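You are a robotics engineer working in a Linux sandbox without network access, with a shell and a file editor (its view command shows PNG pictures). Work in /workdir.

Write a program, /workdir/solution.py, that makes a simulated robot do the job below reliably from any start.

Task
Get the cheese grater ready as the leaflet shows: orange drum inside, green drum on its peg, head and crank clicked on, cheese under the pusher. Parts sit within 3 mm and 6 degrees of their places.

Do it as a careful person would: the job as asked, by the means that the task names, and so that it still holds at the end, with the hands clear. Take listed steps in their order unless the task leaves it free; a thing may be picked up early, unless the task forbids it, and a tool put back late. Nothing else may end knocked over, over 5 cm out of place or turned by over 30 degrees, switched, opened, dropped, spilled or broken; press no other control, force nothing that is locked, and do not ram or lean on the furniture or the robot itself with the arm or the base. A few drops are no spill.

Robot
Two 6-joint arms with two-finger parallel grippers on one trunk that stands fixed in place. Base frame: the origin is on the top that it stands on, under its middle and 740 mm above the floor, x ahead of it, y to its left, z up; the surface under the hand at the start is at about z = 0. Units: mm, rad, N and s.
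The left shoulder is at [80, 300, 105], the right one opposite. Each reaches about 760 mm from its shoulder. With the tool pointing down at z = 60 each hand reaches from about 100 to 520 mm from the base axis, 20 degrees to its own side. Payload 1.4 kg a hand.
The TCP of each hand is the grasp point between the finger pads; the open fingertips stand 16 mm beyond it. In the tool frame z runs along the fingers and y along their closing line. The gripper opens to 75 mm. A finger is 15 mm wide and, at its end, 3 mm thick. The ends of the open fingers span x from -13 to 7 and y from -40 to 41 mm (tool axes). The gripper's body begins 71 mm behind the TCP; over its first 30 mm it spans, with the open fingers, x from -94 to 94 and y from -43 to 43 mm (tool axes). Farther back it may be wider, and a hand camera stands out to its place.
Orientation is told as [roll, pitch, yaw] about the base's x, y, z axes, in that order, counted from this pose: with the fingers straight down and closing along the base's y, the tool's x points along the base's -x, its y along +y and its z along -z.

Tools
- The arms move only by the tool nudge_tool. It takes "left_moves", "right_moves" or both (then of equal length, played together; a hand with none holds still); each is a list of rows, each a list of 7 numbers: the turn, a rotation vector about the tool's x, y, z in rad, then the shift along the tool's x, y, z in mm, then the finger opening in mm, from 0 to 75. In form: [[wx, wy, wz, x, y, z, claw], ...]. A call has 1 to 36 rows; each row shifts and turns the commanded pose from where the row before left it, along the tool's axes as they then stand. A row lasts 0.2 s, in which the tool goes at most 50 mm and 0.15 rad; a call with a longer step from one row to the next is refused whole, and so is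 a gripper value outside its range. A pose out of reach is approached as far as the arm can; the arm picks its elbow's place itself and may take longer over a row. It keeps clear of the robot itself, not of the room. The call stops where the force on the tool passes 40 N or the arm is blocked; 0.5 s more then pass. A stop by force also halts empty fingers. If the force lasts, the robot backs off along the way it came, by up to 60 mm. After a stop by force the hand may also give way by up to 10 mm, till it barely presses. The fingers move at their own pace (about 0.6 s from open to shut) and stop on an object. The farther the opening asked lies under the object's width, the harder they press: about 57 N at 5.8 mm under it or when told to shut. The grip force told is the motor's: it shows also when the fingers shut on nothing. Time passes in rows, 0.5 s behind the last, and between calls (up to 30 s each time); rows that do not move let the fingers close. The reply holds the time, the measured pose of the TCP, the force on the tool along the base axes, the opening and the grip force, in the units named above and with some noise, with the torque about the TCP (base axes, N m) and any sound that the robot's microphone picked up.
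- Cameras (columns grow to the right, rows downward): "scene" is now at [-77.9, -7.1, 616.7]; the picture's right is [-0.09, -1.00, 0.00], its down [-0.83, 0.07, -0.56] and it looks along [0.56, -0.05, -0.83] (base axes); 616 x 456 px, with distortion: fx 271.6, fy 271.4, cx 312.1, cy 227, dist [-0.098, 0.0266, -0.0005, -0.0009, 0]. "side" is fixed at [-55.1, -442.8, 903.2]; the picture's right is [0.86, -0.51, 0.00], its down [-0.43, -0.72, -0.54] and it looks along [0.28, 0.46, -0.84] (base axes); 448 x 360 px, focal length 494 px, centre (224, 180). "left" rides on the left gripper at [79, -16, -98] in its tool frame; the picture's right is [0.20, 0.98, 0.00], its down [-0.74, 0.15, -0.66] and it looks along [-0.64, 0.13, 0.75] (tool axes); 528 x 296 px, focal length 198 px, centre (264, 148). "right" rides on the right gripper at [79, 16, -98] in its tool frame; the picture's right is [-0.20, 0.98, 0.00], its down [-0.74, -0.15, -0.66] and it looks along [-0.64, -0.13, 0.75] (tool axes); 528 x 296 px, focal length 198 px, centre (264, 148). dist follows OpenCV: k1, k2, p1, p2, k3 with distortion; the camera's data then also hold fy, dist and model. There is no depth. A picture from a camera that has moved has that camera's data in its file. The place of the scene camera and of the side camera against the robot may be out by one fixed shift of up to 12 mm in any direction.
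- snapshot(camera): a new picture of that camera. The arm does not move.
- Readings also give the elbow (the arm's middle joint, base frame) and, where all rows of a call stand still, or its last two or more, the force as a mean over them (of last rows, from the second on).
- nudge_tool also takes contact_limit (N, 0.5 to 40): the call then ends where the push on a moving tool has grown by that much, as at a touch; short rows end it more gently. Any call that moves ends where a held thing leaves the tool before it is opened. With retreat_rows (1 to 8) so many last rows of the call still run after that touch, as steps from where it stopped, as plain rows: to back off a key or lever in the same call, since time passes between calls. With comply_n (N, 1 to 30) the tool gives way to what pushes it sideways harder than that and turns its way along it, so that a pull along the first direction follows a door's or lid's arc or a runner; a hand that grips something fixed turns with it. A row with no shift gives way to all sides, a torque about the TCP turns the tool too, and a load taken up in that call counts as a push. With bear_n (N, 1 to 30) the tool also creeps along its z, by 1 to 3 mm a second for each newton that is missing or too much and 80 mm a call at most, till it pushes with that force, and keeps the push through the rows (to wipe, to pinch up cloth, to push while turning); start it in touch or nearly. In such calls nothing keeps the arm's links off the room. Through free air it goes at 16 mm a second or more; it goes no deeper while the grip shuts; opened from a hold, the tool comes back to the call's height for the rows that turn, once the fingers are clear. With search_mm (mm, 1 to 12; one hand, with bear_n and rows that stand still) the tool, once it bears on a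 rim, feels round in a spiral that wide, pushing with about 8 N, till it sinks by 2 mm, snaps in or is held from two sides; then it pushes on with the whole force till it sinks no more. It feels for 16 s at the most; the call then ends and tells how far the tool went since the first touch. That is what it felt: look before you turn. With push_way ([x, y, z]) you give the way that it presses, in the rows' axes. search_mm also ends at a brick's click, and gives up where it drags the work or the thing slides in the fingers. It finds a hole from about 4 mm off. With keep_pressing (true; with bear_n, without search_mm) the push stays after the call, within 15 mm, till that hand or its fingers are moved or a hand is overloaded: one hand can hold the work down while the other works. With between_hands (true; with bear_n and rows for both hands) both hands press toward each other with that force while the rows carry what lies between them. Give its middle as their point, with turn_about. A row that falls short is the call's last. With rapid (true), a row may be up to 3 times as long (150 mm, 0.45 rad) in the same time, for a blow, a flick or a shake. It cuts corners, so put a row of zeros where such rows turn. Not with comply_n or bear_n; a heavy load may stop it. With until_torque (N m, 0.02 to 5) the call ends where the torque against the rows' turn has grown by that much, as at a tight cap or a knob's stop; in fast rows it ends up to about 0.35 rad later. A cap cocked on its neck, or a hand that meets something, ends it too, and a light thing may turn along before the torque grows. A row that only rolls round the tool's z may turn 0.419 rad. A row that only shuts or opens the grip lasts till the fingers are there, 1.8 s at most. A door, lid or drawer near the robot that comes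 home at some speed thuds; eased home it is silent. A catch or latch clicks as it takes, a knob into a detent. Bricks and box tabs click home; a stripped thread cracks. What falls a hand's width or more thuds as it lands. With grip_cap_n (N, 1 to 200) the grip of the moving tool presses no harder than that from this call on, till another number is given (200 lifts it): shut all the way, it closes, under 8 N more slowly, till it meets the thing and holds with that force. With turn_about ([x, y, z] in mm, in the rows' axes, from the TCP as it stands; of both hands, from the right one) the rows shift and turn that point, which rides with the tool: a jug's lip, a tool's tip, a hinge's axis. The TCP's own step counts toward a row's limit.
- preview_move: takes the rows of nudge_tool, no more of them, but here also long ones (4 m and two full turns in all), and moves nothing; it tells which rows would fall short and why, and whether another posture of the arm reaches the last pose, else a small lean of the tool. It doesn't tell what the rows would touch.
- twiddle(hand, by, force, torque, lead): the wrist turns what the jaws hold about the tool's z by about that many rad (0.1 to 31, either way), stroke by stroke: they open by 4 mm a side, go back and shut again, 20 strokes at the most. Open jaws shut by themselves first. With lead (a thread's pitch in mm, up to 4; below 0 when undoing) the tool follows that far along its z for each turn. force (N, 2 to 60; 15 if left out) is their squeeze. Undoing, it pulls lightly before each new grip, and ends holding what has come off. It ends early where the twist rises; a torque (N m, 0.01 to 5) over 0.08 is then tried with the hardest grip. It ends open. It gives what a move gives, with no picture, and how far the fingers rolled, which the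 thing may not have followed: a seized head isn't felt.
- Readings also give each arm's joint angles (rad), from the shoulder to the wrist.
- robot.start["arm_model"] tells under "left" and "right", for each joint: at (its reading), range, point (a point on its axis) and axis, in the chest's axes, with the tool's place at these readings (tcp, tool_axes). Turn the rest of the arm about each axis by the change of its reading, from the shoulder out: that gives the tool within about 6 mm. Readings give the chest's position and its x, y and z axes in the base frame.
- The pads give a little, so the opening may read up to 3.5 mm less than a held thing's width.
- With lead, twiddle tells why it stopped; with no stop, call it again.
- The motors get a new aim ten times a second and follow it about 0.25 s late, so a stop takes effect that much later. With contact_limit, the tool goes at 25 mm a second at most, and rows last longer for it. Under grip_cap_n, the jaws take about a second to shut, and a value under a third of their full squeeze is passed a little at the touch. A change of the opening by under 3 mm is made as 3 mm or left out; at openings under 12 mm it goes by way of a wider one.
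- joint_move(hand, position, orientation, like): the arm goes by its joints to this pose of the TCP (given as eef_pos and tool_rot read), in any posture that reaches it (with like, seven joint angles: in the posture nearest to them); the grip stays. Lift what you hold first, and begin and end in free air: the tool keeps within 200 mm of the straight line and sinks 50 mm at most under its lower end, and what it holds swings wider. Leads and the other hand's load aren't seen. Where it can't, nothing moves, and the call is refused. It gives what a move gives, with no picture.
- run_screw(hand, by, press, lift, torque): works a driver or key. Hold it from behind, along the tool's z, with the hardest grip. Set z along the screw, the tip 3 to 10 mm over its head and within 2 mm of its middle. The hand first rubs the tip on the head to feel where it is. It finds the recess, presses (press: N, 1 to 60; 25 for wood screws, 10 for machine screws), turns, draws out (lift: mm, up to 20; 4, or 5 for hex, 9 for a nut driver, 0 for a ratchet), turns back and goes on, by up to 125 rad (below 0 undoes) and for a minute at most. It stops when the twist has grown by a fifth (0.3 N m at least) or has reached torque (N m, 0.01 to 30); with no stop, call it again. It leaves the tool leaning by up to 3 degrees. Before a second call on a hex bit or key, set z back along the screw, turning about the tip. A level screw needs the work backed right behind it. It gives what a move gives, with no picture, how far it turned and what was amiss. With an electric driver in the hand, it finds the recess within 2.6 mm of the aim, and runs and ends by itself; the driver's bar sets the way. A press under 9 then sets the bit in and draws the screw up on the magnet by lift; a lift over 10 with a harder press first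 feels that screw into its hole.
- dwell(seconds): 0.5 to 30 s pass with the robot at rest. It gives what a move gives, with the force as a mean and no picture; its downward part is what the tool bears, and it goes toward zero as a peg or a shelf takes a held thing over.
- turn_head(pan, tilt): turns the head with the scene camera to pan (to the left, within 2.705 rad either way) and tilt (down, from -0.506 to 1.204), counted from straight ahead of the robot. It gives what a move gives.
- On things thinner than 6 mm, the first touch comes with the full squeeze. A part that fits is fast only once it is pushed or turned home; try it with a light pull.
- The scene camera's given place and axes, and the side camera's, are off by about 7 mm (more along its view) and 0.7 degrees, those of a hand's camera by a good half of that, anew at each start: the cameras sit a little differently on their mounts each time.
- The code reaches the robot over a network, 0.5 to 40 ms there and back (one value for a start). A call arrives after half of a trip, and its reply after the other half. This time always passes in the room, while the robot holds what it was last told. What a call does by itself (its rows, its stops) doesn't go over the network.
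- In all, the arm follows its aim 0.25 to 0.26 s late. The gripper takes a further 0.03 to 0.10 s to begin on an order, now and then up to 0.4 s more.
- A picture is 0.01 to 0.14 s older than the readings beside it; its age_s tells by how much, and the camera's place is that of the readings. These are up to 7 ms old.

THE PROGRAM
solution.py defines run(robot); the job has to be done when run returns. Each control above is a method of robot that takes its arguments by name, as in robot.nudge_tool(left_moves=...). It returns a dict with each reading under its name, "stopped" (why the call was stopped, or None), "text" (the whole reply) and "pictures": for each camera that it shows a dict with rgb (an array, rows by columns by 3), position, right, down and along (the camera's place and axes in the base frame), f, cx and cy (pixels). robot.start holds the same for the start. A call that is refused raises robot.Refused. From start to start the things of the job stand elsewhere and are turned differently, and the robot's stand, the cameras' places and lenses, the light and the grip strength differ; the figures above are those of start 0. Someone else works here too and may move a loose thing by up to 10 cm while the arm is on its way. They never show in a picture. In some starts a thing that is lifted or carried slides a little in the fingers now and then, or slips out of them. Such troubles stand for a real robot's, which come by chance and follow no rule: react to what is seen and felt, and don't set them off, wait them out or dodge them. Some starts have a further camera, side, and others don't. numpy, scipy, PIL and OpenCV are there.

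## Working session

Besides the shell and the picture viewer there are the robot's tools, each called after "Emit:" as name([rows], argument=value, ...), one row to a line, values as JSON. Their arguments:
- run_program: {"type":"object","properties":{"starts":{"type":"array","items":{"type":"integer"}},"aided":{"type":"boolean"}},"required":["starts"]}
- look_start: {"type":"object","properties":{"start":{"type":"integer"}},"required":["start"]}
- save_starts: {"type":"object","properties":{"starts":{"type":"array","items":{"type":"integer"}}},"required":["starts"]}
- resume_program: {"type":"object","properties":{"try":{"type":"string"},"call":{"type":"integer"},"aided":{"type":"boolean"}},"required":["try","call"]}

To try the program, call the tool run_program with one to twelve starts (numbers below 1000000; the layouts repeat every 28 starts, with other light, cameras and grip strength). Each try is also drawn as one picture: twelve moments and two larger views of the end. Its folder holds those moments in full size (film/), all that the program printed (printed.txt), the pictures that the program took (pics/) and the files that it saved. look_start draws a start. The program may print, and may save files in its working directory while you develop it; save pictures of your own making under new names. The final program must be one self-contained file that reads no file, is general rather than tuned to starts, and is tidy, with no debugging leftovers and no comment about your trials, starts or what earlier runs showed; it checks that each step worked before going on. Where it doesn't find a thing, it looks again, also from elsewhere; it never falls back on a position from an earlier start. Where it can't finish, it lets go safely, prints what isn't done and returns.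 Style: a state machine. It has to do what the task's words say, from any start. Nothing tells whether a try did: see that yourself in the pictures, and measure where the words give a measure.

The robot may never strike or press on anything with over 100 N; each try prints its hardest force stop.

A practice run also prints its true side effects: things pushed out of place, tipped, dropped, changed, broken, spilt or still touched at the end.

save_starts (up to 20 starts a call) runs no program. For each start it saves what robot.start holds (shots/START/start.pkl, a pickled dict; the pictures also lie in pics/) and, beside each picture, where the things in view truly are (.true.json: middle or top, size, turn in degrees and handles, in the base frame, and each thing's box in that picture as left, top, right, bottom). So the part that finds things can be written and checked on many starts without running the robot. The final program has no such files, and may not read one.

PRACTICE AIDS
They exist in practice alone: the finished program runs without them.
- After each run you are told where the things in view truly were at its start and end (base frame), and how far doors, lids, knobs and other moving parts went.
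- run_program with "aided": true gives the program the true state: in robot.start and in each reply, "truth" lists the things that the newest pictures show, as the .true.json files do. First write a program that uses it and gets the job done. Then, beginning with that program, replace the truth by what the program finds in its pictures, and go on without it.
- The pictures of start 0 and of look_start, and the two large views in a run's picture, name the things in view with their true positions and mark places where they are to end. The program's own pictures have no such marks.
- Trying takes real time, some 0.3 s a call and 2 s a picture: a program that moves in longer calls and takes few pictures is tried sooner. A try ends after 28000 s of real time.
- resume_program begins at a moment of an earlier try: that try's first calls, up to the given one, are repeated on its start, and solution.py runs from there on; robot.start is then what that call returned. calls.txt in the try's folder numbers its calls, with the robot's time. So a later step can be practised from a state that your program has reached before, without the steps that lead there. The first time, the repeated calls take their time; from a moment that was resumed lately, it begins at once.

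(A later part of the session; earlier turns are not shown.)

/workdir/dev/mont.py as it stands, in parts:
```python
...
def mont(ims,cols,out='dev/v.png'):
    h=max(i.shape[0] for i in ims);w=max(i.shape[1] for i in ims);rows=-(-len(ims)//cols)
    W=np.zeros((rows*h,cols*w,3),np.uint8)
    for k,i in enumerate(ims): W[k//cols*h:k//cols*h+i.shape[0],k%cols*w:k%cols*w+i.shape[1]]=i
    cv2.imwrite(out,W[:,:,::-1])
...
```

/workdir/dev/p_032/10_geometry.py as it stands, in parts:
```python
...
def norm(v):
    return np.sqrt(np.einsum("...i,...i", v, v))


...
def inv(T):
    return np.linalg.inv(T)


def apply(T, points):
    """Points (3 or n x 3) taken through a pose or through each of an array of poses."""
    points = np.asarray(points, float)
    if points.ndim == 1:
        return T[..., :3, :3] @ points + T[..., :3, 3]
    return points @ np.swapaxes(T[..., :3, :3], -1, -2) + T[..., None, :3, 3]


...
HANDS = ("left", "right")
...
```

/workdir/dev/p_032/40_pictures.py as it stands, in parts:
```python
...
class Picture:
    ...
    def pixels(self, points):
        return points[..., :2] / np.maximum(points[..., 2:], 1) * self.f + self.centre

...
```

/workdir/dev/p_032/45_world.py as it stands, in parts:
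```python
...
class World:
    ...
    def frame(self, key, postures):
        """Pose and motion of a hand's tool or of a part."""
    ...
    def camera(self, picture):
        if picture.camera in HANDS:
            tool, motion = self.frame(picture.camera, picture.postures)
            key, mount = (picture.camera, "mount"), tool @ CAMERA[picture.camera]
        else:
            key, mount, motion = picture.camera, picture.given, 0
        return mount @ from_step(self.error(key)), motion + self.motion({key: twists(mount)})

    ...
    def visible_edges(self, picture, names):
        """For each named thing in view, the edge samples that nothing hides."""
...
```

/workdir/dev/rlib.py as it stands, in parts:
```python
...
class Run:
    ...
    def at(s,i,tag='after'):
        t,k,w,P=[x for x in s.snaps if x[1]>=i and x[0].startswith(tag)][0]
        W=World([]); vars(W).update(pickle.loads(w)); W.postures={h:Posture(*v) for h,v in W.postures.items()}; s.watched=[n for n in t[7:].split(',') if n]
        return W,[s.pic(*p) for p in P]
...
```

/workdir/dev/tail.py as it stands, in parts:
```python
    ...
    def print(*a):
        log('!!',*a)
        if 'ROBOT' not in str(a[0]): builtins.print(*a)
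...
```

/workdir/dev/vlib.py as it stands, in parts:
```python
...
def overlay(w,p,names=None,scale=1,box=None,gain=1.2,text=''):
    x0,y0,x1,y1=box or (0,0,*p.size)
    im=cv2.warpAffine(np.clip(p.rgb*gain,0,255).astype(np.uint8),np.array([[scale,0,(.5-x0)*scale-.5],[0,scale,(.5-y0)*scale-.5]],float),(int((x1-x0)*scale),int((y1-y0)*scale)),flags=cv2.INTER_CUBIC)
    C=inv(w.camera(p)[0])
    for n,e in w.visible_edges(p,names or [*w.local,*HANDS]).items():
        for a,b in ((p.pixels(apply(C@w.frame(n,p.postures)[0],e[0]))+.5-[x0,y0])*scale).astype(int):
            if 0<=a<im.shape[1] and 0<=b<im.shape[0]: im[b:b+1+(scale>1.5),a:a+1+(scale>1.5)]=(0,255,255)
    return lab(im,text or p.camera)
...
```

```bash
cd /workdir; cat p/65_plans.py; cat p/30_body.py
```

```text
# ---------------------------------------------------------------- choosing hands, grips and resting places

STAND_OFF, LIFT, REGRASP_COST = 60.0, 45.0, 3.0
BACK = shift(0, 0, -STAND_OFF)

# One pick and place: the part's poses at both ends are the twins that go with the grip.
Move = namedtuple("Move", "name hand grip source target seated cost")


def shortfall(value, least, ample):
    """0 from ample upward, rising to 1 at the least that will do, and endless below that."""
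    return np.where(value < least, np.inf, np.clip((ample - value) / (ample - least), 0, 1) ** 2)


def place_of(world, name):
    return world.pose(SEATS[name].host) @ SEATS[name].pose


def final_place(name, site):
    """A part's pose in the finished grater, with the stand at a site."""
    return site if name == "stand" else final_place(SEATS[name].host, site) @ SEATS[name].pose


def lone_space(world, hand):
    """The space of an arm while the other one is parked."""
    return Space(world, hand, PARKED * MIRROR[OTHER[hand]])


def way_out(name, T):
    """The direction in which a part at pose T leaves its seat."""
    return (T @ inv(SEATS[name].pose))[:3, :3] @ SEATS[name].out


def grip_costs(space, name, poses, seated=False, push=0.0, thorough=True):
    """For each pose of a part and each grip, the cost of taking or leaving it there, and the best twin for that."""
    shape, seat = SHAPES[name], SEATS[name]
    tools = poses[:, None, None] @ shape.twins[:, None] @ np.array([grip.pose for grip in shape.grips])
    costs = np.full(tools.shape[:3], np.inf)
    out = way_out(name, poses[0]) if seated else Z
    tools = shift(out * seat.short * seated) @ tools
    index = np.nonzero((tools[..., 2, 2] < 0.2) & (joint_room(space.joints(tools)) > 0.04))
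    tools, openings = tools[index], np.array([grip.opening for grip in shape.grips])[index[2]]
    travel = seat.depth + seat.lead - seat.short if seated else LIFT
    raised = np.stack([shift(out * travel / 2) @ tools, shift(out * travel) @ tools])
    backed = np.stack([tools @ shift(0, 0, -STAND_OFF / 3), tools @ BACK])
    q = np.vstack([space.joints(tools[None]), space.joints_leaning(backed),
                   space.joints(raised) if seated else space.joints_leaning(raised)])
    cost = 3.5 * shortfall(joint_room(q).min(0), 0.025, 0.25) + 2 * shortfall(q[..., 2].min(0), 0, 1.0)
    cost += np.array([grip.cost for grip in shape.grips])[index[2]] + 0.15 * abs(q[0, :, 5])
    balls = hand_balls(space.hand, openings)
    cost += shortfall((apply(tools, balls[..., :3])[..., 2] - balls[..., 3]).min(1), 0, 1)
    fit = np.flatnonzero(cost < np.inf)
    if thorough and len(fit):
        space = space.but(**{name: shift(out * seat.short * seated) @ poses[0]})
        close, widths = ("board", name, seated and seat.host), np.array([grip.width for grip in shape.grips])[index[2]]
        room = np.min([space.but(**{name: None}).clearance(q[0, fit], widths[fit], SHAPES),
                       *[space.clearance(each[fit], openings[fit], close) for each in q]], axis=0)
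        cost[fit] += 8 * shortfall(room, 0, 28) + 20 * shortfall(room, 0, 6)
        for k in fit if push > 10 else ():
            tip = apply(poses[0], seat.tip)
            give = joint_torques(space.hand, q[0, k], -out * push, tip) / STIFFNESS
            cost[k] += 3 * shortfall(joint_room(q[0, k] + give), 0.02, 0.2) + 2 * norm(give)
            cost[k] += shortfall(-norm(cross(tools[k, :3, 3] - tip, out)), -25, -10)
    costs[index] = cost
    return costs.min(1), costs.argmin(1)


def footprint(name, T):
    """Discs (x, y, 0, radius) that cover the outline of a thing as seen from above."""
    corners = cv2.convexHull(np.float32(apply(T, SHAPES[name].solid.vertices)[:, :2]))[:, 0]
    sides = zip(corners, np.roll(corners, 1, axis=0))
    outline = np.vstack([np.linspace(a, b, int(norm(b - a) / 15) + 2) for a, b in sides])
    middle = (corners.min(0) + corners.max(0)) / 2
    return np.vstack([np.c_[outline, np.zeros((len(outline), 2))], (*middle, 0, norm(outline - middle).min())])


def resting_places(space, name, track):
    """Poses in which a part could be put down, on the roomiest flat spots that the arms reach well.

    They are clear of the stand's track and of the room that the hands need at its end.
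    """
    shape, board = SHAPES[name], space.things["board"]
    keep_clear = [np.c_[apply(T, rectangle(110, 90, 0)), np.full(4, 62)] for T in track[::2]]
    keep_clear += [np.c_[apply(T, ball_row((-150, -35, 0), (130, -35, 0), 4)), np.full(4, 60)] for T in track[-1:]]
    spots = grid(np.arange(170, 531, 15), np.arange(-570, 481, 15), [0])
    edge = Prism.beyond(*(abs(apply(inv(board), spots)) - SHAPES["board"].mesh.half).T[:2])
    spots[:, 2] = BOARD_TOP * (edge < 0)
    others = space.but(**{name: None, "board": None})
    taken = np.vstack([footprint(other, T) for other, T in others.things.items()] + [TRUNK_BALLS, *keep_clear])
    room = np.minimum(ball_gaps(spots * (1, 1, 0), taken * (1, 1, 0, 1)), (space.walls - 50 - spots[:, :2]).min(1))
    reach, places = np.array([norm(spots - base[:3, 3]) for base in BASE.values()]), []
    for rest in shape.rests:
        points = apply(rest, shape.mesh.vertices)
        radius, foot = norm(points[:, :2]).max(), norm(points[points[:, 2] < BOARD_TOP + 3, :2]).max()
        costs = shortfall(room - radius, 12, 100) + shortfall(abs(edge) - foot, 6, 50) / 5
        costs += abs(reach - 370).min(0) / 300 + shortfall(-edge, -170, -90)
        turns = list(distinct(shape, all_round(12) @ rest, 5, 0.01))
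        for k in range(10):
            best = (costs + (k % 2) * reach.max(0) / 200).argmin()
            if costs[best] < np.inf:
                places += [shift(spots[best]) @ T for T in turns]
                costs[norm(spots - spots[best]) < 70] = np.inf
    return np.array(places).reshape(-1, 4, 4)


def standing_out(world, name):
    """How far a part's leading point is aside of its way into the seat, and how far it still has to go."""
    place = place_of(world, name)
    offset, out = apply(SHAPES[name].twin_near(world.pose(name), place) - place, SEATS[name].tip), way_out(name, place)
    return offset - out * (offset @ out), offset @ out


def in_seat(world, name, margin=0.0):
    """Whether a part sticks in its seat, all the way or not, or stands within a margin before it."""
    if name not in SEATS or not world.local.keys() >= {name, SEATS[name].host}:
        return False
    (aside, out), angle = standing_out(world, name), SHAPES[name].mismatch(world.pose(name), place_of(world, name))[1]
    return norm(aside) < 9 + margin and abs(out) < SEATS[name].depth + 3 * margin and angle < 0.25


def plan_move(world, name, shunned, track=()):
    """The first move of the cheapest chain that takes a part to its seat or, given the stand's track, clear of it."""
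    shape, spaces, aside = SHAPES[name], [lone_space(world, hand) for hand in HANDS], len(track) > 0
    seat = final_place(name, track[-1]) if aside else place_of(world, name)
    poses = np.vstack([[shape.twin_near(world.pose(name), seat), seat], resting_places(spaces[0], name, track)])

    def rate(rows, **how):
        rated = [grip_costs(space, name, poses[rows], **how) for space in spaces]
        costs[rows], twins[rows] = (np.hstack(both) for both in zip(*rated))

    costs = np.full((len(poses), 2 * len(shape.grips)), np.inf)
    twins = np.zeros(costs.shape, int)
    rate([0], seated=in_seat(world, name))
    rate([1], seated=True, push=SEATS[name].push, thorough=not aside)
    for hand, grip in shunned:
        alike = [norm(to_step(inv(grip.pose) @ each.pose) / spread(0.3, 15)) < 1 for each in shape.grips]
        costs[0].reshape(2, -1)[HANDS.index(hand), alike] += 3
    if aside or (costs[0] + costs[1]).min() > costs[0].min() + costs[1].min() + REGRASP_COST:
        for rows in np.array_split(np.arange(2, len(poses)), 10):
            rate(rows, thorough=False)
    goals, rated = np.where(np.arange(len(poses)) == 1, 0, np.inf), {0, 1}
    if aside:
        goals = np.r_[np.inf, np.inf, np.minimum((costs[2:] + costs[1]).min(1), 2 * REGRASP_COST)]
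    while True:
        chain, total = cheapest_chain(costs, goals)
        if total == np.inf:
            raise NoWay(f"no way to grip and place the {name}")
        fresh = {row for _, row in chain} - rated
        if not fresh:
            break
        for row in fresh:
            rate([row])
        rated |= fresh
    column, row = chain[0]
    hand, grip = divmod(column, len(shape.grips))
    ends = [poses[end] @ shape.twins[twins[end, column]] for end in (0, row)]
    return Move(name, HANDS[hand], shape.grips[grip], *ends, row == 1, total)


def cheapest_chain(costs, goals):
    """Grips (columns) and poses (rows) that lead from row 0 to a goal in at most three moves, and their cost."""
    layers = [goals]
    for _ in range(2):
        onward = (costs + (costs + layers[-1][:, None]).min(0)).min(1) + REGRASP_COST
        layers.append(np.minimum(goals, np.r_[np.inf, np.inf, onward[2:]]))
    chain, totals, row = [], [], 0
    for remaining in layers[::-1]:
        options = costs[row] + costs + remaining[:, None]
        row, column = np.unravel_index(options.argmin(), options.shape)
        chain.append((column, row))
        totals.append(options.min())
        if goals[row] == remaining[row]:
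            return chain, totals[0]


def hemmed_in(world, todo, site):
    """The parts that will be hard to grip once the grater has grown, at a site, up to their step."""
    spaces, built = [lone_space(world, hand) for hand in HANDS], {"stand": site}
    for name in todo:
        now, later = (min(grip_costs(space.but(**things), name, world.pose(name)[None])[0].min() for space in spaces)
                      for things in ({}, built))
        if later > now + REGRASP_COST and not in_seat(world, name):
            yield name
        built[name] = final_place(name, site)


def plan_or_make_room(world, name, shunned, track=()):
    """A move for a part or, where there is none, one that takes a loose neighbour away from it."""
    try:
        return plan_move(world, name, shunned[name], track)
    except NoWay:
        gaps = {other: SHAPES[name].distance(world.pose(name), part_balls(other, world.pose(other))[:, :3]).min()
                for other in SEATS if other != name and not in_seat(world, other)}
        keep_clear = [world.pose(name), *(track if len(track) else [world.pose("stand")])]
        for other in sorted((other for other in gaps if gaps[other] < 120), key=gaps.get):
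            with suppress(NoWay):
                return plan_move(world, other, shunned[other], keep_clear)
        raise


def plan_brace(world, name, hand):
    """A grip by which a hand can hold a seated part against a push."""
    shape, seat, space = SHAPES[name], place_of(world, name), lone_space(world, hand)
    (costs,), (twins,) = grip_costs(space, name, seat[None], seated=True, push=SEATS["crank"].push)
    if costs.min() == np.inf:
        raise NoWay(f"no way to hold the {name}")
    pose = seat @ shape.twins[twins[costs.argmin()]]
    return Move(name, hand, shape.grips[costs.argmin()], pose, pose, True, costs.min())


def plan_view(world, hand, point, along, busy):
    """Joint angles from which a free hand sees a point from the side, across the directions `along`, or None.

    `busy` lists the postures that the other arm will take meanwhile.
    """
    space, rng, n = Space(world, hand), np.random.default_rng(0), 6000
    for q in busy:
        space.avoid_other(world, q)
    cameras = np.tile(SAME, (n, 1, 1))
    cameras[:, :3, :3] = Rotation.random(n, rng).as_matrix()
    seen_at = rng.uniform((-0.25, -0.35, 1), (0.25, 0, 1), (n, 3)) * rng.uniform(150, 320, (n, 1))
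    cameras = shift(point) @ cameras @ shift(-seen_at)
    q = space.joints(cameras @ inv(CAMERA[hand]))
    q, rays = q[joint_room(q) > 0.1], cameras[joint_room(q) > 0.1, :3, 3] - point
    sight = point + unit(rays)[:, None] * np.linspace(65, norm(rays), 10).T[..., None]
    blocked = np.minimum(space.gaps(sight, 0), ball_gaps(sight, space.balls)).min(1)
    costs = (norm(rays) / 200 + 1.5 * ((unit(rays) @ np.transpose(along)) ** 2).sum(1) + shortfall(blocked, 0, 30)
             + shortfall(space.clearance(q, OPEN), 22, 45) + shortfall(q[:, 2], 0.5, 1.0))
    return q[costs.argmin()] if np.isfinite(costs).any() else None


# ---------------------------------------------------------------- where the stand should be

StandPlan = namedtuple("StandPlan", "move track blockers")
BEST_SITE, SITE_LEEWAY = np.array([310, 0, -103 * DEG]), np.array([80, 65, 12 * DEG])
STAND_LIFT, TRACK_POSES = 30.0, 19


def site_cost(world, T):
    """How ill a pose of the stand suits the arms, which work on the head from both ends. It must be on the board."""
    corners = apply(inv(world.pose("board")) @ T, rectangle(190, 170, 0))
    if (abs(corners[:, :2]) > SHAPES["board"].mesh.half[:2]).any() or abs(corners[:, 2] - BOARD_TOP).max() > 7:
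        return np.inf
    return norm((np.r_[T[:2, 3], heading(T)] - BEST_SITE) / SITE_LEEWAY) ** 2


def stand_tracks(world):
    """Ways over the table from where the stand is to sites that suit, each with the cost of its site."""
    now, t = world.pose("stand"), np.linspace(0, 1, TRACK_POSES)
    offsets = grid(np.linspace(-1, 0.8, 10), np.linspace(-1.2, 0.8, 6), (-0.7, 0, 0.7))
    for x, y, yaw in BEST_SITE + SITE_LEEWAY * offsets:
        site = shift(x, y, BOARD_TOP) @ turn("z", yaw)
        cost = max(site_cost(world, shift(slip, 0, 0) @ site) for slip in (-12, 12))
        for early, late in ((0, 1), (0.5, 1), (0, 0.5)) if cost < 2.2 else ():
            turned, moved = np.interp(t, (early, late), (0, 1)), np.interp(t, (1 - late, 1 - early), (0, 1))
            places = np.c_[now[:2, 3] + np.outer(moved, site[:2, 3] - now[:2, 3]), np.full(len(t), BOARD_TOP)]
            yield cost, shift(places) @ turn("z", heading(now) + turned * wrap(yaw - heading(now)))


def carrying_costs(space, start, track, most):
    """For each grip, the cost of carrying the stand along a track. Those that cost too much anyway are not checked."""
    holds = SHAPES["stand"].grips
    poses = np.array([grip.pose for grip in holds])[:, None]
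    ends, carried = np.array([start, track[-1]]) @ poses, shift(0, 0, STAND_LIFT) @ track @ poses
    q = np.hstack([space.joints(ends), space.joints(carried), space.joints_leaning(ends @ BACK)])
    costs = [grip.cost for grip in holds] + 3.5 * shortfall(joint_room(q).min(1), 0.025, 0.25)
    for k in np.argsort(costs):
        costs[k] += 4 * shortfall(space.clearance(q[k], OPEN).min(), 4, 28) if costs[k] < most else np.inf
        most = min(most, costs[k])
    return costs


def plan_stand(world):
    """How to carry the stand to a good site, or else half of the way, and which parts have to make way first."""
    shape, options = SHAPES["stand"], []
    loose = sorted((name for name in SEATS if not in_seat(world, name)), key=lambda name: -SHAPES[name].mesh.radius)
    outlines = {name: footprint(name, world.pose(name)) for name in loose}
    outlines["fixed"] = np.vstack([TRUNK_BALLS[TRUNK_BALLS[:, 2] < 100], footprint("leaflet", world.pose("leaflet"))])

    def gap_to_plate(T, discs):
        return (shape.prisms[0].distance(T, discs[:, :3] * (1, 1, 0) + 20 * Z) - discs[:, 3]).min()

    for cost, track in stand_tracks(world):
        gaps = {name: np.array([gap_to_plate(T, discs) for T in track]) for name, discs in outlines.items()}
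        blockers = [name for name, gap in gaps.items() if gap.min() < min(14, gap[0] - 1) or gap[-1] < 25]
        if "fixed" not in blockers:
            cramped = sum(shortfall(gap[1:].min(), -50, 60) for name, gap in gaps.items() if name not in blockers)
            options.append((cost + cramped + 2 * len(blockers), len(options), track, blockers))
    for length in (TRACK_POSES, TRACK_POSES // 2):
        best, least = None, np.inf
        for cost, _, track, blockers in sorted(options)[:12]:
            for hand in HANDS if site_cost(world, track[length - 1]) < np.inf else ():
                space = lone_space(world, hand).but(stand=None, **dict.fromkeys(blockers))
                costs = cost + carrying_costs(space, world.pose("stand"), track[:length], least - cost)
                if costs.min() < least:
                    least, grip = costs.min(), shape.grips[costs.argmin()]
                    move = Move("stand", hand, grip, world.pose("stand"), track[length - 1], False, least)
                    best = StandPlan(move, track[:length], blockers)
        if best:
            return best
    raise NoWay("no way to move the stand")


# ---------------------------------------------------------------- driving the arms

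STIFFNESS = np.array([80.0, 80, 80, 10, 10, 10])
# How far friction makes each joint trail its aim, and how that grows with each N m that it bears.
FRICTION_LAG, LAG_PER_TORQUE = np.array([(3.9, 4.2, 4.2, 10, 7.3, 5.9), (1.2, 1.33, 1.0, 0, 6, 6)]) / 1000
FORCE_STEP, MOST_ROWS = 2.0, 36
Posture = namedtuple("Posture", "q way width torque")


class Trouble(Exception):
    """A step did not go as planned."""


class Stopped(Trouble):
    """The robot cut a move short."""


class NoWay(Trouble):
    """The planner sees no way to do something."""


class Arm:
    """One arm's readings, and what it has been told: joint angles, opening, and the force it is to exert."""

    def __init__(self, hand, reading):
        self.hand, self.way, self.trim = hand, np.zeros(6), np.zeros(6)
        self.force, self.force_now, self.force_at = np.zeros(3), np.zeros(3), np.zeros(3)
        self.mounts = []
        self.read(reading)
        self.aim, self.goal, self.claw, self.adrift = self.q, self.q, min(OPEN, self.width), False

    def read(self, reading):
        tool = shift(reading[self.hand + "_eef_pos"])
        tool[:3, :3] = Rotation.from_euler("xyz", reading[self.hand + "_tool_rot"]).as_matrix() @ TOOL_DOWN[:3, :3]
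        by_joints = joints_from_reading(self.hand, reading[self.hand + "_joint angles"])
        self.q = by_joints + 0.7 * np.clip(inverse(self.hand, tool) - by_joints, -0.004, 0.004)
        self.width = reading[self.hand + "_grip_width"]

    def read_camera(self, camera):
        """The pose that comes with a picture is newer than the readings. All of them together tell the mount."""
        self.mounts.append(to_step(inv(forward(self.hand, self.q) @ CAMERA[self.hand]) @ camera))
        self.q = inverse(self.hand, camera @ inv(CAMERA[self.hand] @ from_step(np.mean(self.mounts, axis=0))))

    def load(self, q):
        return joint_torques(self.hand, q, self.force_now, apply(forward(self.hand, q), self.force_at))

    def posture(self):
        return Posture(self.q, self.way, self.width, own_weight_torques(self.hand, self.q) - self.load(self.q))

    def find_aim(self):
        """A stop under load leaves the robot's aim somewhere off the reading. In free air the arm shows where it is."""
        resting = self.q + self.way * FRICTION_LAG + self.load(self.q) / STIFFNESS
        if self.adrift and joint_distance(self.aim, resting) > 14:
            self.aim, self.goal, self.trim = resting, self.q, np.zeros(6)

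    def row_to(self, before, q):
        """The row that brings the soft joints to q against friction and load."""
        self.goal, self.way = q, np.clip(self.way + (q - before) / 0.003, -1, 1)
        missing = self.force - self.force_now
        self.force_now = self.force_now + unit(missing) * min(norm(missing), FORCE_STEP)
        lag = FRICTION_LAG + LAG_PER_TORQUE * abs(own_weight_torques(self.hand, q) - self.load(q))
        aim = q + self.way * lag + self.load(q) / STIFFNESS + self.trim
        aim = np.clip(aim, JOINT_LOW + 0.012, JOINT_HIGH - 0.012)
        while True:
            step = to_step(inv(forward(self.hand, self.aim)) @ forward(self.hand, aim))
            if norm(step[:3]) < 0.149 and norm(step[3:]) < 49.5:
                self.aim = aim
                return [*map(float, step), float(self.claw)]
            aim = aim + 0.1 * (self.aim - aim)


def paced(hand, corners, speed=1.0):
    """Joint angles, one set a row, along straight lines through the corners, starting and ending gently."""
    fine = np.vstack([np.linspace(a, b, 16)[:-1] for a, b in zip(corners, corners[1:])] + [corners[-1]])
    tools = forward(hand, fine)
    steps = to_step(inv(tools[:-1]) @ tools[1:])
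    turned, shifted, bent = norm(steps[:, :3]), norm(steps[:, 3:]), abs(np.diff(fine, axis=0)).max(1)
    rows = np.max([turned / 0.125, shifted / 38, bent / 0.18], axis=0)
    along = np.r_[0, np.cumsum(rows + 1e-9)] / speed
    n = int(along[-1] + 3) if along[-1] > 0.4 else 1
    pace = np.minimum(np.minimum(np.arange(1, n + 1), np.arange(n, 0, -1)), 3)
    marks = np.cumsum(pace) / pace.sum() * along[-1]
    return np.column_stack([np.interp(marks, along, column) for column in fine.T])


class Body:
    """The robot's controls."""

    def __init__(self, robot):
        self.robot, self.heard = robot, ""
        self.arms = {hand: Arm(hand, robot.start) for hand in HANDS}
        self.gains = {camera: balancing_gains(data["rgb"]) for camera, data in robot.start["pictures"].items()}
        self.fixed_cameras = [camera for camera in self.gains if camera not in HANDS]

    def postures(self):
        return {hand: arm.posture() for hand, arm in self.arms.items()}

    def send(self, rows, **options):
        """One call of nudge_tool. Raises Stopped if it was cut short."""
        self.heard = ""
        try:
            reply = self.robot.nudge_tool(**{hand + "_moves": moves for hand, moves in rows.items()}, **options)
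        except self.robot.Refused as refusal:
            raise Trouble(f"a move was refused: {refusal}") from None
        self.heard, stop = str(reply.get("heard")), reply["stopped"]
        for hand, arm in self.arms.items():
            arm.read(reply)
            if reply["stopped"] or any(key.startswith(hand) and "reach" in key for key in reply):
                if not stop and joint_distance(arm.q, arm.goal) > 20:
                    stop = f"the {hand} arm fell short"
                arm.aim, arm.goal, arm.force_now, arm.adrift = arm.q, arm.q, np.zeros(3), True
        if stop:
            raise Stopped(stop)

    def play(self, paths):
        """Runs the arms through their lists of joint angles together, while their forces build up, and rests a row."""
        ramps = {hand: [arm.goal] * math.ceil(norm(arm.force - arm.force_now) / FORCE_STEP - 0.01)
                 for hand, arm in self.arms.items()}
        n = max(map(len, [*paths.values(), *ramps.values()])) + 1
        paths = {hand: np.vstack([self.arms[hand].q, path, *[path[-1]] * (n - len(path))])
                 for hand, path in {**ramps, **paths}.items() if len(path)}
        for first in range(0, n, MOST_ROWS):
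            self.send({hand: [self.arms[hand].row_to(*path[k:k + 2]) for k in range(first, min(n, first + MOST_ROWS))]
                       for hand, path in paths.items()})

    def set_claw(self, hand, opening, squeeze=200):
        self.arms[hand].claw = float(opening)
        self.send({hand: [[0, 0, 0, 0, 0, 0, float(opening)]] * 3}, grip_cap_n=squeeze)

    def pictures(self, cameras):
        shots = {camera: self.robot.snapshot(camera=camera)["pictures"][camera] for camera in cameras}
        for hand in shots.keys() & HANDS:
            self.arms[hand].read_camera(camera_pose(shots[hand]))
        return [Picture(camera, data, self.gains[camera], self.postures()) for camera, data in shots.items()]
```

```bash
cd /workdir; cat dev/rlib.py; cat dev/replay.py; cat dev/cmpv.sh; cat dev/j1.py; cat dev/tr.sh; cat dev/ends.sh
```

```text
"""replay of dev runs"""
from vlib import *
class Run:
    def __init__(s,run,start):
        s.dir=f'/workdir/runs/{int(run):03d}_start{start}'
        s.log,s.snaps=pickle.load(open(s.dir+'/log.pkl','rb'))
        s.G={c:balancing_gains(cv2.imdecode(d['rgb'],1)) for c,d in s.log[0][2]['pictures'].items()}
    def pic(s,c,i,po):
        d=s.log[i][2]['pictures'][c]; p=Picture(c,{**d,'rgb':cv2.imdecode(d['rgb'],1)},s.G[c],{h:Posture(*v) for h,v in po.items()}); p.index=i; return p
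    def at(s,i,tag='after'):
        t,k,w,P=[x for x in s.snaps if x[1]>=i and x[0].startswith(tag)][0]
        W=World([]); vars(W).update(pickle.loads(w)); W.postures={h:Posture(*v) for h,v in W.postures.items()}; s.watched=[n for n in t[7:].split(',') if n]
        return W,[s.pic(*p) for p in P]
    def truth(s,i):
        tr={}
        for _,_,r in s.log[:i+1]:
            for t in r.get('truth') or []:
                if t['name'] in TN: tr[TN[t['name']]]=t
        return tr
if __name__=='__main__':
    # rlib.py run start idx[:name[:radius[:x,y,z]]] ...
    R=Run(*sys.argv[1:3]); ims=[]
    for a in sys.argv[3:]:
        a=a.split(':'); w,P=R.at(int(a[0]))
        for p in P:
            if len(a)==1: ims.append(overlay(w,p,text=f'{p.index} {p.camera}')); continue
            n=[n for n in SHAPES if n.startswith(a[1])][0]; rad=float(a[2]) if len(a)>2 else SHAPES[n].mesh.radius*1.2
            c=apply(inv(w.camera(p)[0])@w.pose(n),eval(a[3]) if len(a)>3 else SHAPES[n].mesh.centre); u=p.pixels(c); r=rad*p.f/c[2]
            if c[2]>10 and (u>0).all() and (u<p.size).all():
                ims.append(overlay(w,p,None,200/r,(*(u-r),*(u+r)),text=f'{p.index} {p.camera}'))
                if os.environ.get('RAW'): ims.append(overlay(w,p,['leaflet'],200/r,(*(u-r),*(u+r)),gain=float(os.environ['RAW']),text=' '))
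    mont(ims,min(len(ims),3 if len(a)==1 else 4),'/workdir/dev/v.png')
"""replay.py RUN starts(comma|all) parts: rerun the filter over each seated move; error part-host at mouth | worst inside | after release; tilt errors part/host after release"""
from rlib import *
import re
if os.environ.get('MOD'): exec(open(os.environ['MOD']).read(),vars(sys.modules['plib']))
run=sys.argv[1]; res={}; np.set_printoptions(precision=1)
for s in sys.argv[2].split(',') if sys.argv[2]!='all' else [d.split('start')[1] for d in sorted(glob.glob(f'/workdir/runs/{int(run):03d}_*'))]:
    R=Run(run,s); ev=pickle.load(open(R.dir+'/events.pkl','rb')); L=open(R.dir+'/trace.txt').read(); seen=set()
    for m in re.finditer(r'TAKE \[(\d+)\] t=\d+ cpu=\d+ ([a-z ]+?) (left|right) seated=True.*?\n(CHOOSE|RECOVER) \[(\d+)\]',L,re.S):
        a,n,b=int(m[1]),m[2],int(m[5])
        if m[4]=='RECOVER' or (sys.argv[3]!='all' and n[:3] not in sys.argv[3]) or n in seen: continue
        seen.add(n); ks=[k for k,x in enumerate(R.snaps) if a<x[1]<=b and x[0].startswith('before')]
        w,_=R.at(R.snaps[ks[0]][1],'before'); mouth=[]; inside=[0]; h=SEATS[n].host; i0=int(re.search(r'RELEASE \[(\d+)',m[0])[1])
        for k0,k in zip([None]+ks,ks):
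            if k0 is not None:
                for j,name,args in ev:
                    if k0<j<=k: getattr(w,name)(*(({h:Posture(*v) for h,v in args[0].items()},) if name=='follow' else args))
            if k==ks[-1]: w.local[n]=shift(-SEATS[n].out*SEATS[n].short)@w.local[n]
            _,P=R.at(R.snaps[k][1],'before'); sc=w.update(P,R.watched); aside,o=standing_out(w,n)
            t=R.truth(R.snaps[k][1]); C=lambda n:apply(w.pose(n),SHAPES[n].mesh.centre)
            e=C(n)-C(h)-(np.array(t[n]['centre'])-t[h]['centre']); u=way_out(n,place_of(w,n)); e-=u*(e@u)
            if len(R.watched)>1 and norm(aside)<12 and SEATS[n].depth-3<o<SEATS[n].depth+16: mouth.append(e)
            elif norm(aside)<12 and o<SEATS[n].depth and R.snaps[k][1]<=i0: inside.append(norm(e))
        te=lambda n:abs(angle_between(w.pose(n)[:3,2],Z)/DEG-t[n]['tilt'])*(n!='cheese')
        r=np.array([norm(np.mean(mouth,0)),max(inside),norm(e),te(n),te(h),norm(aside),SHAPES[n].mismatch(w.pose(n),place_of(w,n))[1]/DEG]); res.setdefault(n,[]).append(r)
        if not os.environ.get('Q'): print(s,n,m[3],r,flush=True)
for n,e in res.items(): e=np.array(e); print(f'{n:12s} mouth,inside,after,tilt,hosttilt,aside,ang: mean',e.mean(0),'max',e.max(0))
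#!/bin/bash
# cmpv.sh RUN starts parts 'mod1' 'mod2' ...
export OMP_NUM_THREADS=1; cd /workdir/dev; r=$1; s=$2; p=$3; shift 3; k=0
for m in "$@"; do k=$((k+1)); echo "$m" > /tmp/m$k.py; (echo "== $m"; MOD=/tmp/m$k.py python3 replay.py $r $s $p) > /tmp/o$k 2>&1 & [ $((k%2)) = 0 ] && wait; done; wait
for i in $(seq $k); do cat /tmp/o$i; done
from rlib import *
np.set_printoptions(precision=2,suppress=True,linewidth=200)
R=Run(32,112); ims=[]
for i in (168,358):
    w,P=R.at(i,'before'); names=[*HANDS,*(n for n in w.local if n!='leaflet')]
    t=deepcopy(w); t.jolt('stand'); t.jolt('head')
    for x,r in ((w,7),(t,9)):
        sc=x.fit(P,names,r)[1]; print({n:(int(s.count),round(float(s.share),2)) for n,s in sc.items() if s.count}, x.pose('stand')[:3,3])
        ims.append(overlay(x,P[0],None,3.4,(200,0,430,170),gain=1.5))
mont(ims,2,'/workdir/dev/v.png')
#!/bin/bash
# tr.sh RUN START 'regex to begin at' nlines [width]
grep -m1 -A${4:-40} -E "$3" /workdir/runs/$(printf %03d $((10#$1)))_start$2/trace.txt | sed 's/ LOW.*//' | cut -c1-${5:-150}
#!/bin/bash
# ends.sh RUN : true end offsets, line-ups and pushes per start
for d in /workdir/runs/$(printf %03d $((10#$1)))_start*; do echo -n "${d##*start}: "; grep END $d/trace.txt | sed -E 's/  END (...)[a-z ]* aside.*ang ([0-9.]+) TRUE(\([^)]*\)).*/\1\3\2/' | cut -c1-30 | tr '\n' ' '; echo " lineups $(grep -c 'line up' $d/trace.txt)"; done
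```

```bash
cd /workdir; cat dev/tail.py; cat p/50_finding.py
```

```text
# ---- dev only
np.set_printoptions(precision=1,suppress=True,linewidth=200)
TN={'grater stand':'stand','catch cup':'cup','coarse drum':'orange drum','fine drum':'green drum','cheddar cube':'cheese','food pusher':'pusher','grater head':'head','grater crank':'crank','short beech board':'board','cheese grater leaflet':'leaflet'}
NT={v:k for k,v in TN.items()}
def fmt(v): return '('+' '.join(f'{x:.1f}' for x in np.ravel(v))+')'
MOST_TROUBLES=11
def run(robot):
    import builtins,sys
    global print
    F=open('trace.txt','w'); rec=Recorder(robot); snaps=[]; t0=time.process_time()
    def log(*a): builtins.print(*a,file=F,flush=True)
    def print(*a):
        log('!!',*a)
        if 'ROBOT' not in str(a[0]): builtins.print(*a)
    def versus(w,n):
        t=rec.truth.get(NT[n]); s=''
        if n not in w.local: return ' unknown'
        T=w.pose(n); c=apply(T,SHAPES[n].mesh.centre)
        if n in SEATS and SEATS[n].host in w.local:
            a,o=standing_out(w,n); ang=SHAPES[n].mismatch(T,place_of(w,n))[1]/DEG
            if norm(a)<25 and o<150:
                s+=f' aside{fmt(a)} out {o:.1f} ang {ang:.1f}'
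                h=rec.truth.get(NT[SEATS[n].host])
                if t and h:
                    H=shift(h['centre'])@turn('z',h['yaw']*DEG)@shift(-SHAPES[SEATS[n].host].mesh.centre)
                    s+=' TRUE'+fmt(t['centre']-apply(H@SEATS[n].pose,SHAPES[n].mesh.centre))
        if t:
            per={'board':180,'pusher':180,'cheese':90}.get(n,360)
            dy=0 if SHAPES[n].round else (heading(T)/DEG-t['yaw']+per/2)%per-per/2
            tilt=angle_between(T[:3,2],Z)/DEG if n!='cheese' else math.acos(min(1,abs(T[2,:3]).max()))/DEG
            s+=f' err{fmt(c-t["centre"])} dyaw {dy:.1f} tilt {tilt:.1f}/{t["tilt"]:.0f}'
        return s
    def snap(tag,pictures):
        snaps.append((tag,len(rec.log)-1,pickle.dumps({**vars(job.world),'postures':{h:tuple(p) for h,p in job.world.postures.items()}}),
                      [(p.camera,p.index,{h:tuple(v) for h,v in p.postures.items()}) for p in pictures]))
    pi=Picture.__init__
    def pinit(self,*a): pi(self,*a); self.index=max(i for i in range(max(0,len(rec.log)-5),len(rec.log)) if self.camera in rec.log[i][2]["pictures"])
    Picture.__init__=pinit
    up=World.update
    def update(self,pictures,watched):
        snap('before '+','.join(watched),pictures); sc=up(self,pictures,watched); snap('after',pictures)
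        low=' '.join(f'{n}:{s.share:.2f}/{s.count:.0f}' for n,s in sc.items() if n not in watched and s.count>25 and s.share<.4)
        for k,n in enumerate(watched): log(f'  [{len(rec.log)-1}] {n} {sc[n].share:.2f}/{sc[n].count:.0f}'+versus(self,n)+(' LOW '+low if low and not k else ''))
        return sc
    World.update=update
    fe=find_everything
    def fe2(f,p):
        job.worker.world=w=fe(f,p); snap('after',p)
        for n in SHAPES: log('  found',n,versus(w,n))
        log('  walls',w.walls)
        return w
    globals()['find_everything']=fe2
    def wrapm(cls,name,pre):
        f=getattr(cls,name)
        def g(self,*a,**k):
            pre(self,*a,**k); return f(self,*a,**k)
        g.__name__=name; setattr(cls,name,g)
    def state(name):
        def pre(self):
            m=self.move
            log(f'{name.upper()} [{len(rec.log)-1}] t={rec.clock:.0f} cpu={time.process_time()-t0:.0f}'+(f' {m.name} {m.hand} seated={m.seated} cost {m.cost:.1f} w{m.grip.width:.0f} at{fmt(m.grip.pose[:3,3])} z{fmt((m.source@m.grip.pose)[:3,2])}->{fmt((m.target@m.grip.pose)[:3,2])} {fmt(m.source[:3,3])}->{fmt(m.target[:3,3])}' if name=='take' else ''))
        wrapm(Job,name,pre)
    for n,f in list(vars(Job).items()):
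        if callable(f) and f.__code__.co_argcount==1 and n not in ('run','todo'): state(n)
    wrapm(Worker,'push',lambda s,m,f,b: log(f'    push {f:.1f}') if f else 0)
    wrapm(Worker,'line_up',lambda s,m: log('    line up'))
    sd=Body.send
    def send(self,rows,**o):
        try: sd(self,rows,**o)
        finally:
            r=rec.log[-1][2]
            for h in rows:
                if norm(self.arms[h].force_now)>2 and self.arms[h].force_now[2]<5: log('      ft',h,r.get(h+'_ft_force'),r.get(h+'_ft_torque'),'want',fmt(-self.arms[h].force_now))
    Body.send=send
    events=[]; depth=[0]
    def ev(name):
        f=getattr(World,name)
        def g(self,*a):
            if not depth[0] and name!='update' and snaps and self is job.world: events.append((len(snaps),name,({h:tuple(p) for h,p in a[0].items()},) if name=='follow' else a))
            depth[0]+=1
            try: return f(self,*a)
            finally: depth[0]-=1
        setattr(World,name,g)
    for n in ('follow','attach','loosen','shake','update','put','forget'): ev(n)
    trims=[]
    wrapm(Observer,'trim',lambda s,h: trims.append((len(rec.log)-1,h,sys._getframe(2).f_code.co_name,*[getattr(s.arms[h],k).copy() for k in ('goal','q','way','aim','trim')],s.arms[h].load(s.arms[h].q),own_weight_torques(h,s.arms[h].q))))
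    sc_=Body.set_claw
    def set_claw(self,hand,opening,*a,**k):
        sc_(self,hand,opening,*a,**k); log(f'  [{len(rec.log)-1}] claw {hand} {opening:.0f} -> {self.arms[hand].width} force {rec.log[-1][2].get(hand+"_finger_force")}')
    Body.set_claw=set_claw
    try:
        job=Job(rec); job.run()
    except Exception: log(traceback.format_exc()); print(traceback.format_exc()[-200:])
    finally:
        for n in SEATS: log('  END',n,versus(job.world,n))
        builtins.print(f'calls {len(rec.log)} clock {rec.clock:.0f} cpu {time.process_time()-t0:.0f}')
        pickle.dump((rec.log,snaps),open('log.pkl','wb')); pickle.dump(events,open('events.pkl','wb')); pickle.dump(trims,open('trims.pkl','wb'))
# ---------------------------------------------------------------- finding things

CELL, CELLS, FIRST_CELL = 6.0, (28, 226, 136), np.array([-30.0, -620, 0])
Trial = namedtuple("Trial", "share pose")


def colour_volume(world, pictures, colour):
    """For each cell over the table (by z, y, x), the share of the pictures that show that colour there."""
    total = np.zeros((*CELLS, 2), np.float32)
    for picture in pictures:
        world.mark_robot(picture)
        camera = world.camera(picture)[0]
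        to_camera, alike = inv(camera), picture.colour_map(colour)
        covered, explained = np.zeros((2, *alike.shape), np.uint8)
        for name in set(world.local) - {"board"}:
            mesh, T = SHAPES[name].mesh, to_camera @ world.frame(name, picture.postures)[0]
            picture.paint(covered, mesh, T, 1)
            picture.paint(explained, mesh, T, 1, likeness(HUES[mesh.colours, :2], HUES[colour]) > 0.25)
        pixels = np.dstack([*np.indices(alike.shape)[::-1], np.ones(alike.shape)])
        rays = pixels @ (camera[:3, :3] @ inv(picture.lens)).T
        ground = camera[:2, 3] + rays[..., :2] * camera[2, 3] / np.maximum(-rays[..., 2:], 0.01)
        free = (rays[..., 2] < -0.2) & (ground < world.walls).all(-1) & (picture.robot_depth > 5e3)
        counts = np.where(covered, np.maximum(alike, 0), 1) * (free & (cv2.dilate(explained, np.ones((5, 5))) == 0))
        layers = np.dstack([alike * counts, counts])
        for k in range(CELLS[0]):
            plane = picture.lens @ (to_camera @ shift(FIRST_CELL + k * CELL * Z))[:3, [0, 1, 3]] * (CELL, CELL, 1)
            total[k] += cv2.warpPerspective(layers, plane, CELLS[:0:-1], flags=cv2.INTER_LINEAR | cv2.WARP_INVERSE_MAP)
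    return total[..., 0] / (total[..., 1] + 1)


def find_walls(world, pictures):
    """The table's wood ends at the walls ahead and to the left."""
    wood = colour_volume(world, pictures, WOOD)[0]
    ends = [np.flatnonzero(ndimage.minimum_filter1d(np.percentile(wood, 80, axis), 5) > 0.4)[-1] + 2 for axis in (0, 1)]
    world.walls = FIRST_CELL[:2] + CELL * np.array(ends)


def template(mesh, rest):
    """Points on a resting part that should show its colours and points beside it that should not, with weights."""
    points, faces = mesh.surface_samples(4000)
    points, normals, colours = apply(rest, points), mesh.normals[faces] @ rest[:3, :3].T, mesh.colours[faces]
    outward = np.maximum((normals * (points - apply(rest, mesh.centre))).sum(1), 0)
    on = np.where(normals[:, 2] > 0.5, 4, normals[:, 2] > -0.5) * (colours != GREY)
    beside = (abs(normals[:, 2]) < 0.5) * outward * (colours != GREY)
    on, beside = pick_evenly(on, 90), pick_evenly(beside, 60)
    rarity = np.bincount(colours[on])[colours[on]] ** -0.5
    return (np.vstack([points[on] - 2 * normals[on], points[beside] + 12 * normals[beside]]),
            colours[np.r_[on, beside]], np.r_[rarity / rarity.sum(), np.full(60, -0.7 / 60)])


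def distinct(shape, poses, distance, angle):
    kept = []
    for T in poses:
        if all(np.any(np.array(shape.mismatch(T, other)) > (distance, angle)) for other in kept):
            kept.append(T)
            yield T


def likely_poses(world, pictures, name):
    """Resting poses of a part, those that go best with the colours in the pictures first."""
    shape, found = SHAPES[name], []
    pad = int(shape.mesh.radius / CELL) + 4
    volumes = {colour: np.pad(colour_volume(world, pictures, colour), ((0, 0), (pad, pad), (pad, pad)))
               for colour in set(shape.mesh.colours) - {GREY}}
    floor = FIRST_CELL + CELL * grid([0], *map(range, CELLS[1:]))[:, ::-1]
    under = {each: np.zeros(CELLS[1:], np.float32) for each in SCENERY}
    for each in under.keys() & world.local.keys() if name not in SCENERY else ():
        under[each].flat = SHAPES[each].distance(world.pose(each), floor) < (-10 if each == "board" else 0)
    for rest in shape.rests:
        points, colours, weights = template(shape.solid, rest)
        for turned in distinct(shape, all_round(24 * math.ceil(shape.mesh.radius / 100)) @ rest, 5, 0.01):
            for height in (0,) if name in SCENERY else (0, BOARD_TOP, BOARD_TOP + PLATE_TOP):
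                T = shift(0, 0, height) @ turned
                cells = (apply(T @ inv(rest), points) / CELL).round().astype(int) + (pad, pad, 0)
                score = -under["leaflet"] - under["board"] * (height == 0)
                for (i, j, k), colour, weight in zip(cells, colours, weights):
                    if 0 <= k < CELLS[0]:
                        cv2.scaleAdd(volumes[colour][k, j:j + CELLS[1], i:i + CELLS[2]], weight, score, score)
                for _ in range(2):
                    _, best, _, place = cv2.minMaxLoc(score)
                    found.append((best, shift(FIRST_CELL + CELL * np.r_[place, 0]) @ T))
                    cv2.circle(score, place, 10, -1, -1)
    return distinct(shape, [T for _, T in sorted(found, key=lambda item: -item[0])], 25, 0.5)


def first_doubt(name):
    return np.array([0, 0, 0.025, 5, 5, 0]) if name in SCENERY else spread(0.1, 6)


def try_poses(world, pictures, name, guesses):
    """Fits a thing at each guess till one is sure; returns the share of its edges found at the best, and that pose."""
    trials = [Trial(-1, SAME)]
    for T in guesses:
        world.put(name, T, first_doubt(name))
        counts, shares = np.transpose(list(world.fit(pictures, world.family(name), 9)[1].values()))
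        trials.append(Trial(shares @ counts / (counts.sum() + 10), world.pose(name)))
        world.reject()
        if trials[-1].share > SURE_FIT:
            break
    return max(trials, key=attrgetter("share"))


def locate(world, pictures, name):
    """Searches the pictures for a missing thing and sets it where it fits best, if it fits fairly anywhere."""
    shape, likely, trials = SHAPES[name], likely_poses(world, pictures, name), []
    slides = shift(np.outer(range(-72, 73, 18) if name in SCENERY else (), X))
    variants = np.vstack([about(shape.mesh.centre, all_round(4)), slides])
    guesses = [world.lost[name]] if name in world.lost else []
    if name in SEATS and SEATS[name].host in world.local:
        guesses.append(place_of(world, name))
    for lot in (guesses, []):
        lot += islice(likely, 4 + 2 * len(shape.rests))
        trials.append(try_poses(world, pictures, name, lot))
        if trials[-1].share < SURE_FIT:
            trials.append(try_poses(world, pictures, name, distinct(shape, trials[-1].pose @ variants, 5, 0.1)))
        best = max(trials, key=attrgetter("share"))
        if best.share > FAIR_FIT + 0.1:
            break
    world.put(name, best.pose, first_doubt(name))
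    if best.share < FAIR_FIT:
        world.forget(name)
    return name in world.local


def other_poses(world, name):
    """Where else a part may be: slid and swivelled between the fingers, stuck where it was to slide home, or turned."""
    parent, T = world.parent[name], world.pose(name)
    if parent in HANDS:
        tool = world.pose(parent)
        down = tool[:3, 1] * tool[2, 1] - Z
        return [shift(down * drop) @ tool @ turn("y", angle) @ inv(tool) @ T
                for angle, drop in grid(np.linspace(-1.2, 1.2, 9), range(0, 41, 10)) if abs(angle) * drop < 13]
    if parent and SEATS[name].short:
        return [shift(way_out(name, place_of(world, name)) * out) @ T for out in np.arange(8, SEATS[name].depth, 8)]
    return [T @ turned for turned in LOOKALIKES.get(name, ())]


def reconsider(world, pictures, name, lost):
    """Moves a part to the best of its likely poses if it has been lost or if that fits the pictures clearly better."""
    parent, guesses = world.parent[name], other_poses(world, name)
    if not guesses:
        return
    share, T = try_poses(deepcopy(world), pictures, name, [world.pose(name)])
    needed = FAIR_FIT if lost else max(share + 0.12, GOOD_FIT)
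    if share < GOOD_FIT:
        share, T = try_poses(deepcopy(world), pictures, name, [T, *guesses])
    if share > needed:
        world.put(name, T, first_doubt(name))
        world.attach(name, parent)


def find_everything(fixed_cameras, pictures):
    """First sight of the table. With each thing that is found, the errors of arms and cameras are worked out afresh."""
    world = World(fixed_cameras)
    world.follow(pictures[-1].postures)
    for hand in HANDS:
        world.accept(world.fit([picture for picture in pictures if picture.camera == hand][:3], [hand])[0])
    sketch = deepcopy(world)
    for name in SHAPES:
        if name == "leaflet":
            find_walls(sketch, pictures)
            world.walls = sketch.walls
        if locate(sketch, pictures, name):
            world.put(name, sketch.pose(name), 2 * first_doubt(name))
            early = len(world.local) < 4
            weight = world.fit(pictures, list(world.local), 12 if early else 3, first=1 if early else 0.1)[0]
            sketch = deepcopy(world)
            sketch.accept(weight)
    return sketch
```

```bash
cd /workdir/dev; cat > j2.py <<'E'
from rlib import *
np.set_printoptions(precision=2,suppress=True,linewidth=200)
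ims=[]
cands=[]
for s in (105,107,108,109,111,112):
    R=Run(32,s); best=[]
    for x in [x for x in R.snaps if x[0]=='after'][1::3]:
        if len(x[3])>4: continue
        w,P=R.at(x[1])
        for p in P:
            if p.camera not in HANDS or 'stand' not in w.local: continue
            C=w.camera(p)[0]; T=inv(C)@w.frame('stand',p.postures)[0]
            v=w.visible_edges(p,['stand']).get('stand')
            if v is None: continue
            pts=v[0][v[0][:,2]<1]
            if len(pts)<15: continue
            eye=inv(T)[:3,3]; d=norm(pts-eye); k=d.argmin(); el=np.arcsin((eye[2])/d[k])
            res=p.f/d[k]*math.cos(el)
            best.append((res,x[1],p.camera,pts[np.argsort(d)[len(d)//5]]))
    best.sort(key=lambda b:-b[0]); res,i,cam,pt=best[0]; print(s,res,i,cam,pt)
    w,P=R.at(i); p=[p for p in P if p.camera==cam][0]; T=inv(w.camera(p)[0])@w.frame('stand',p.postures)[0]; u=p.pixels(apply(T,pt)); r=45
    ims.append(overlay(w,p,None,200/r,(*(u-r),*(u+r)),gain=1.5,text=f'{s} {i}'))
    ims.append(overlay(w,p,['leaflet'],200/r,(*(u-r),*(u+r)),gain=1.5,text=' '))
mont(ims,4,'/workdir/dev/v.png')
E
OMP_NUM_THREADS=1 python3 j2.py
```

```text
105 1.3162973312888406 70 right [ 97.91 -74.43   0.  ]
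107 1.4996421207355513 266 left [ 97.24 -75.74   0.  ]
108 1.4060964489566221 250 left [100.   -20.44   0.  ]
109 1.3071432892206734 99 right [ 97.35 -75.52   0.  ]
111 1.0114485890631897 173 left [-99.81 -66.17   0.  ]
112 0.8199981434468174 105 right [ 99.09 -70.73   0.  ]
```

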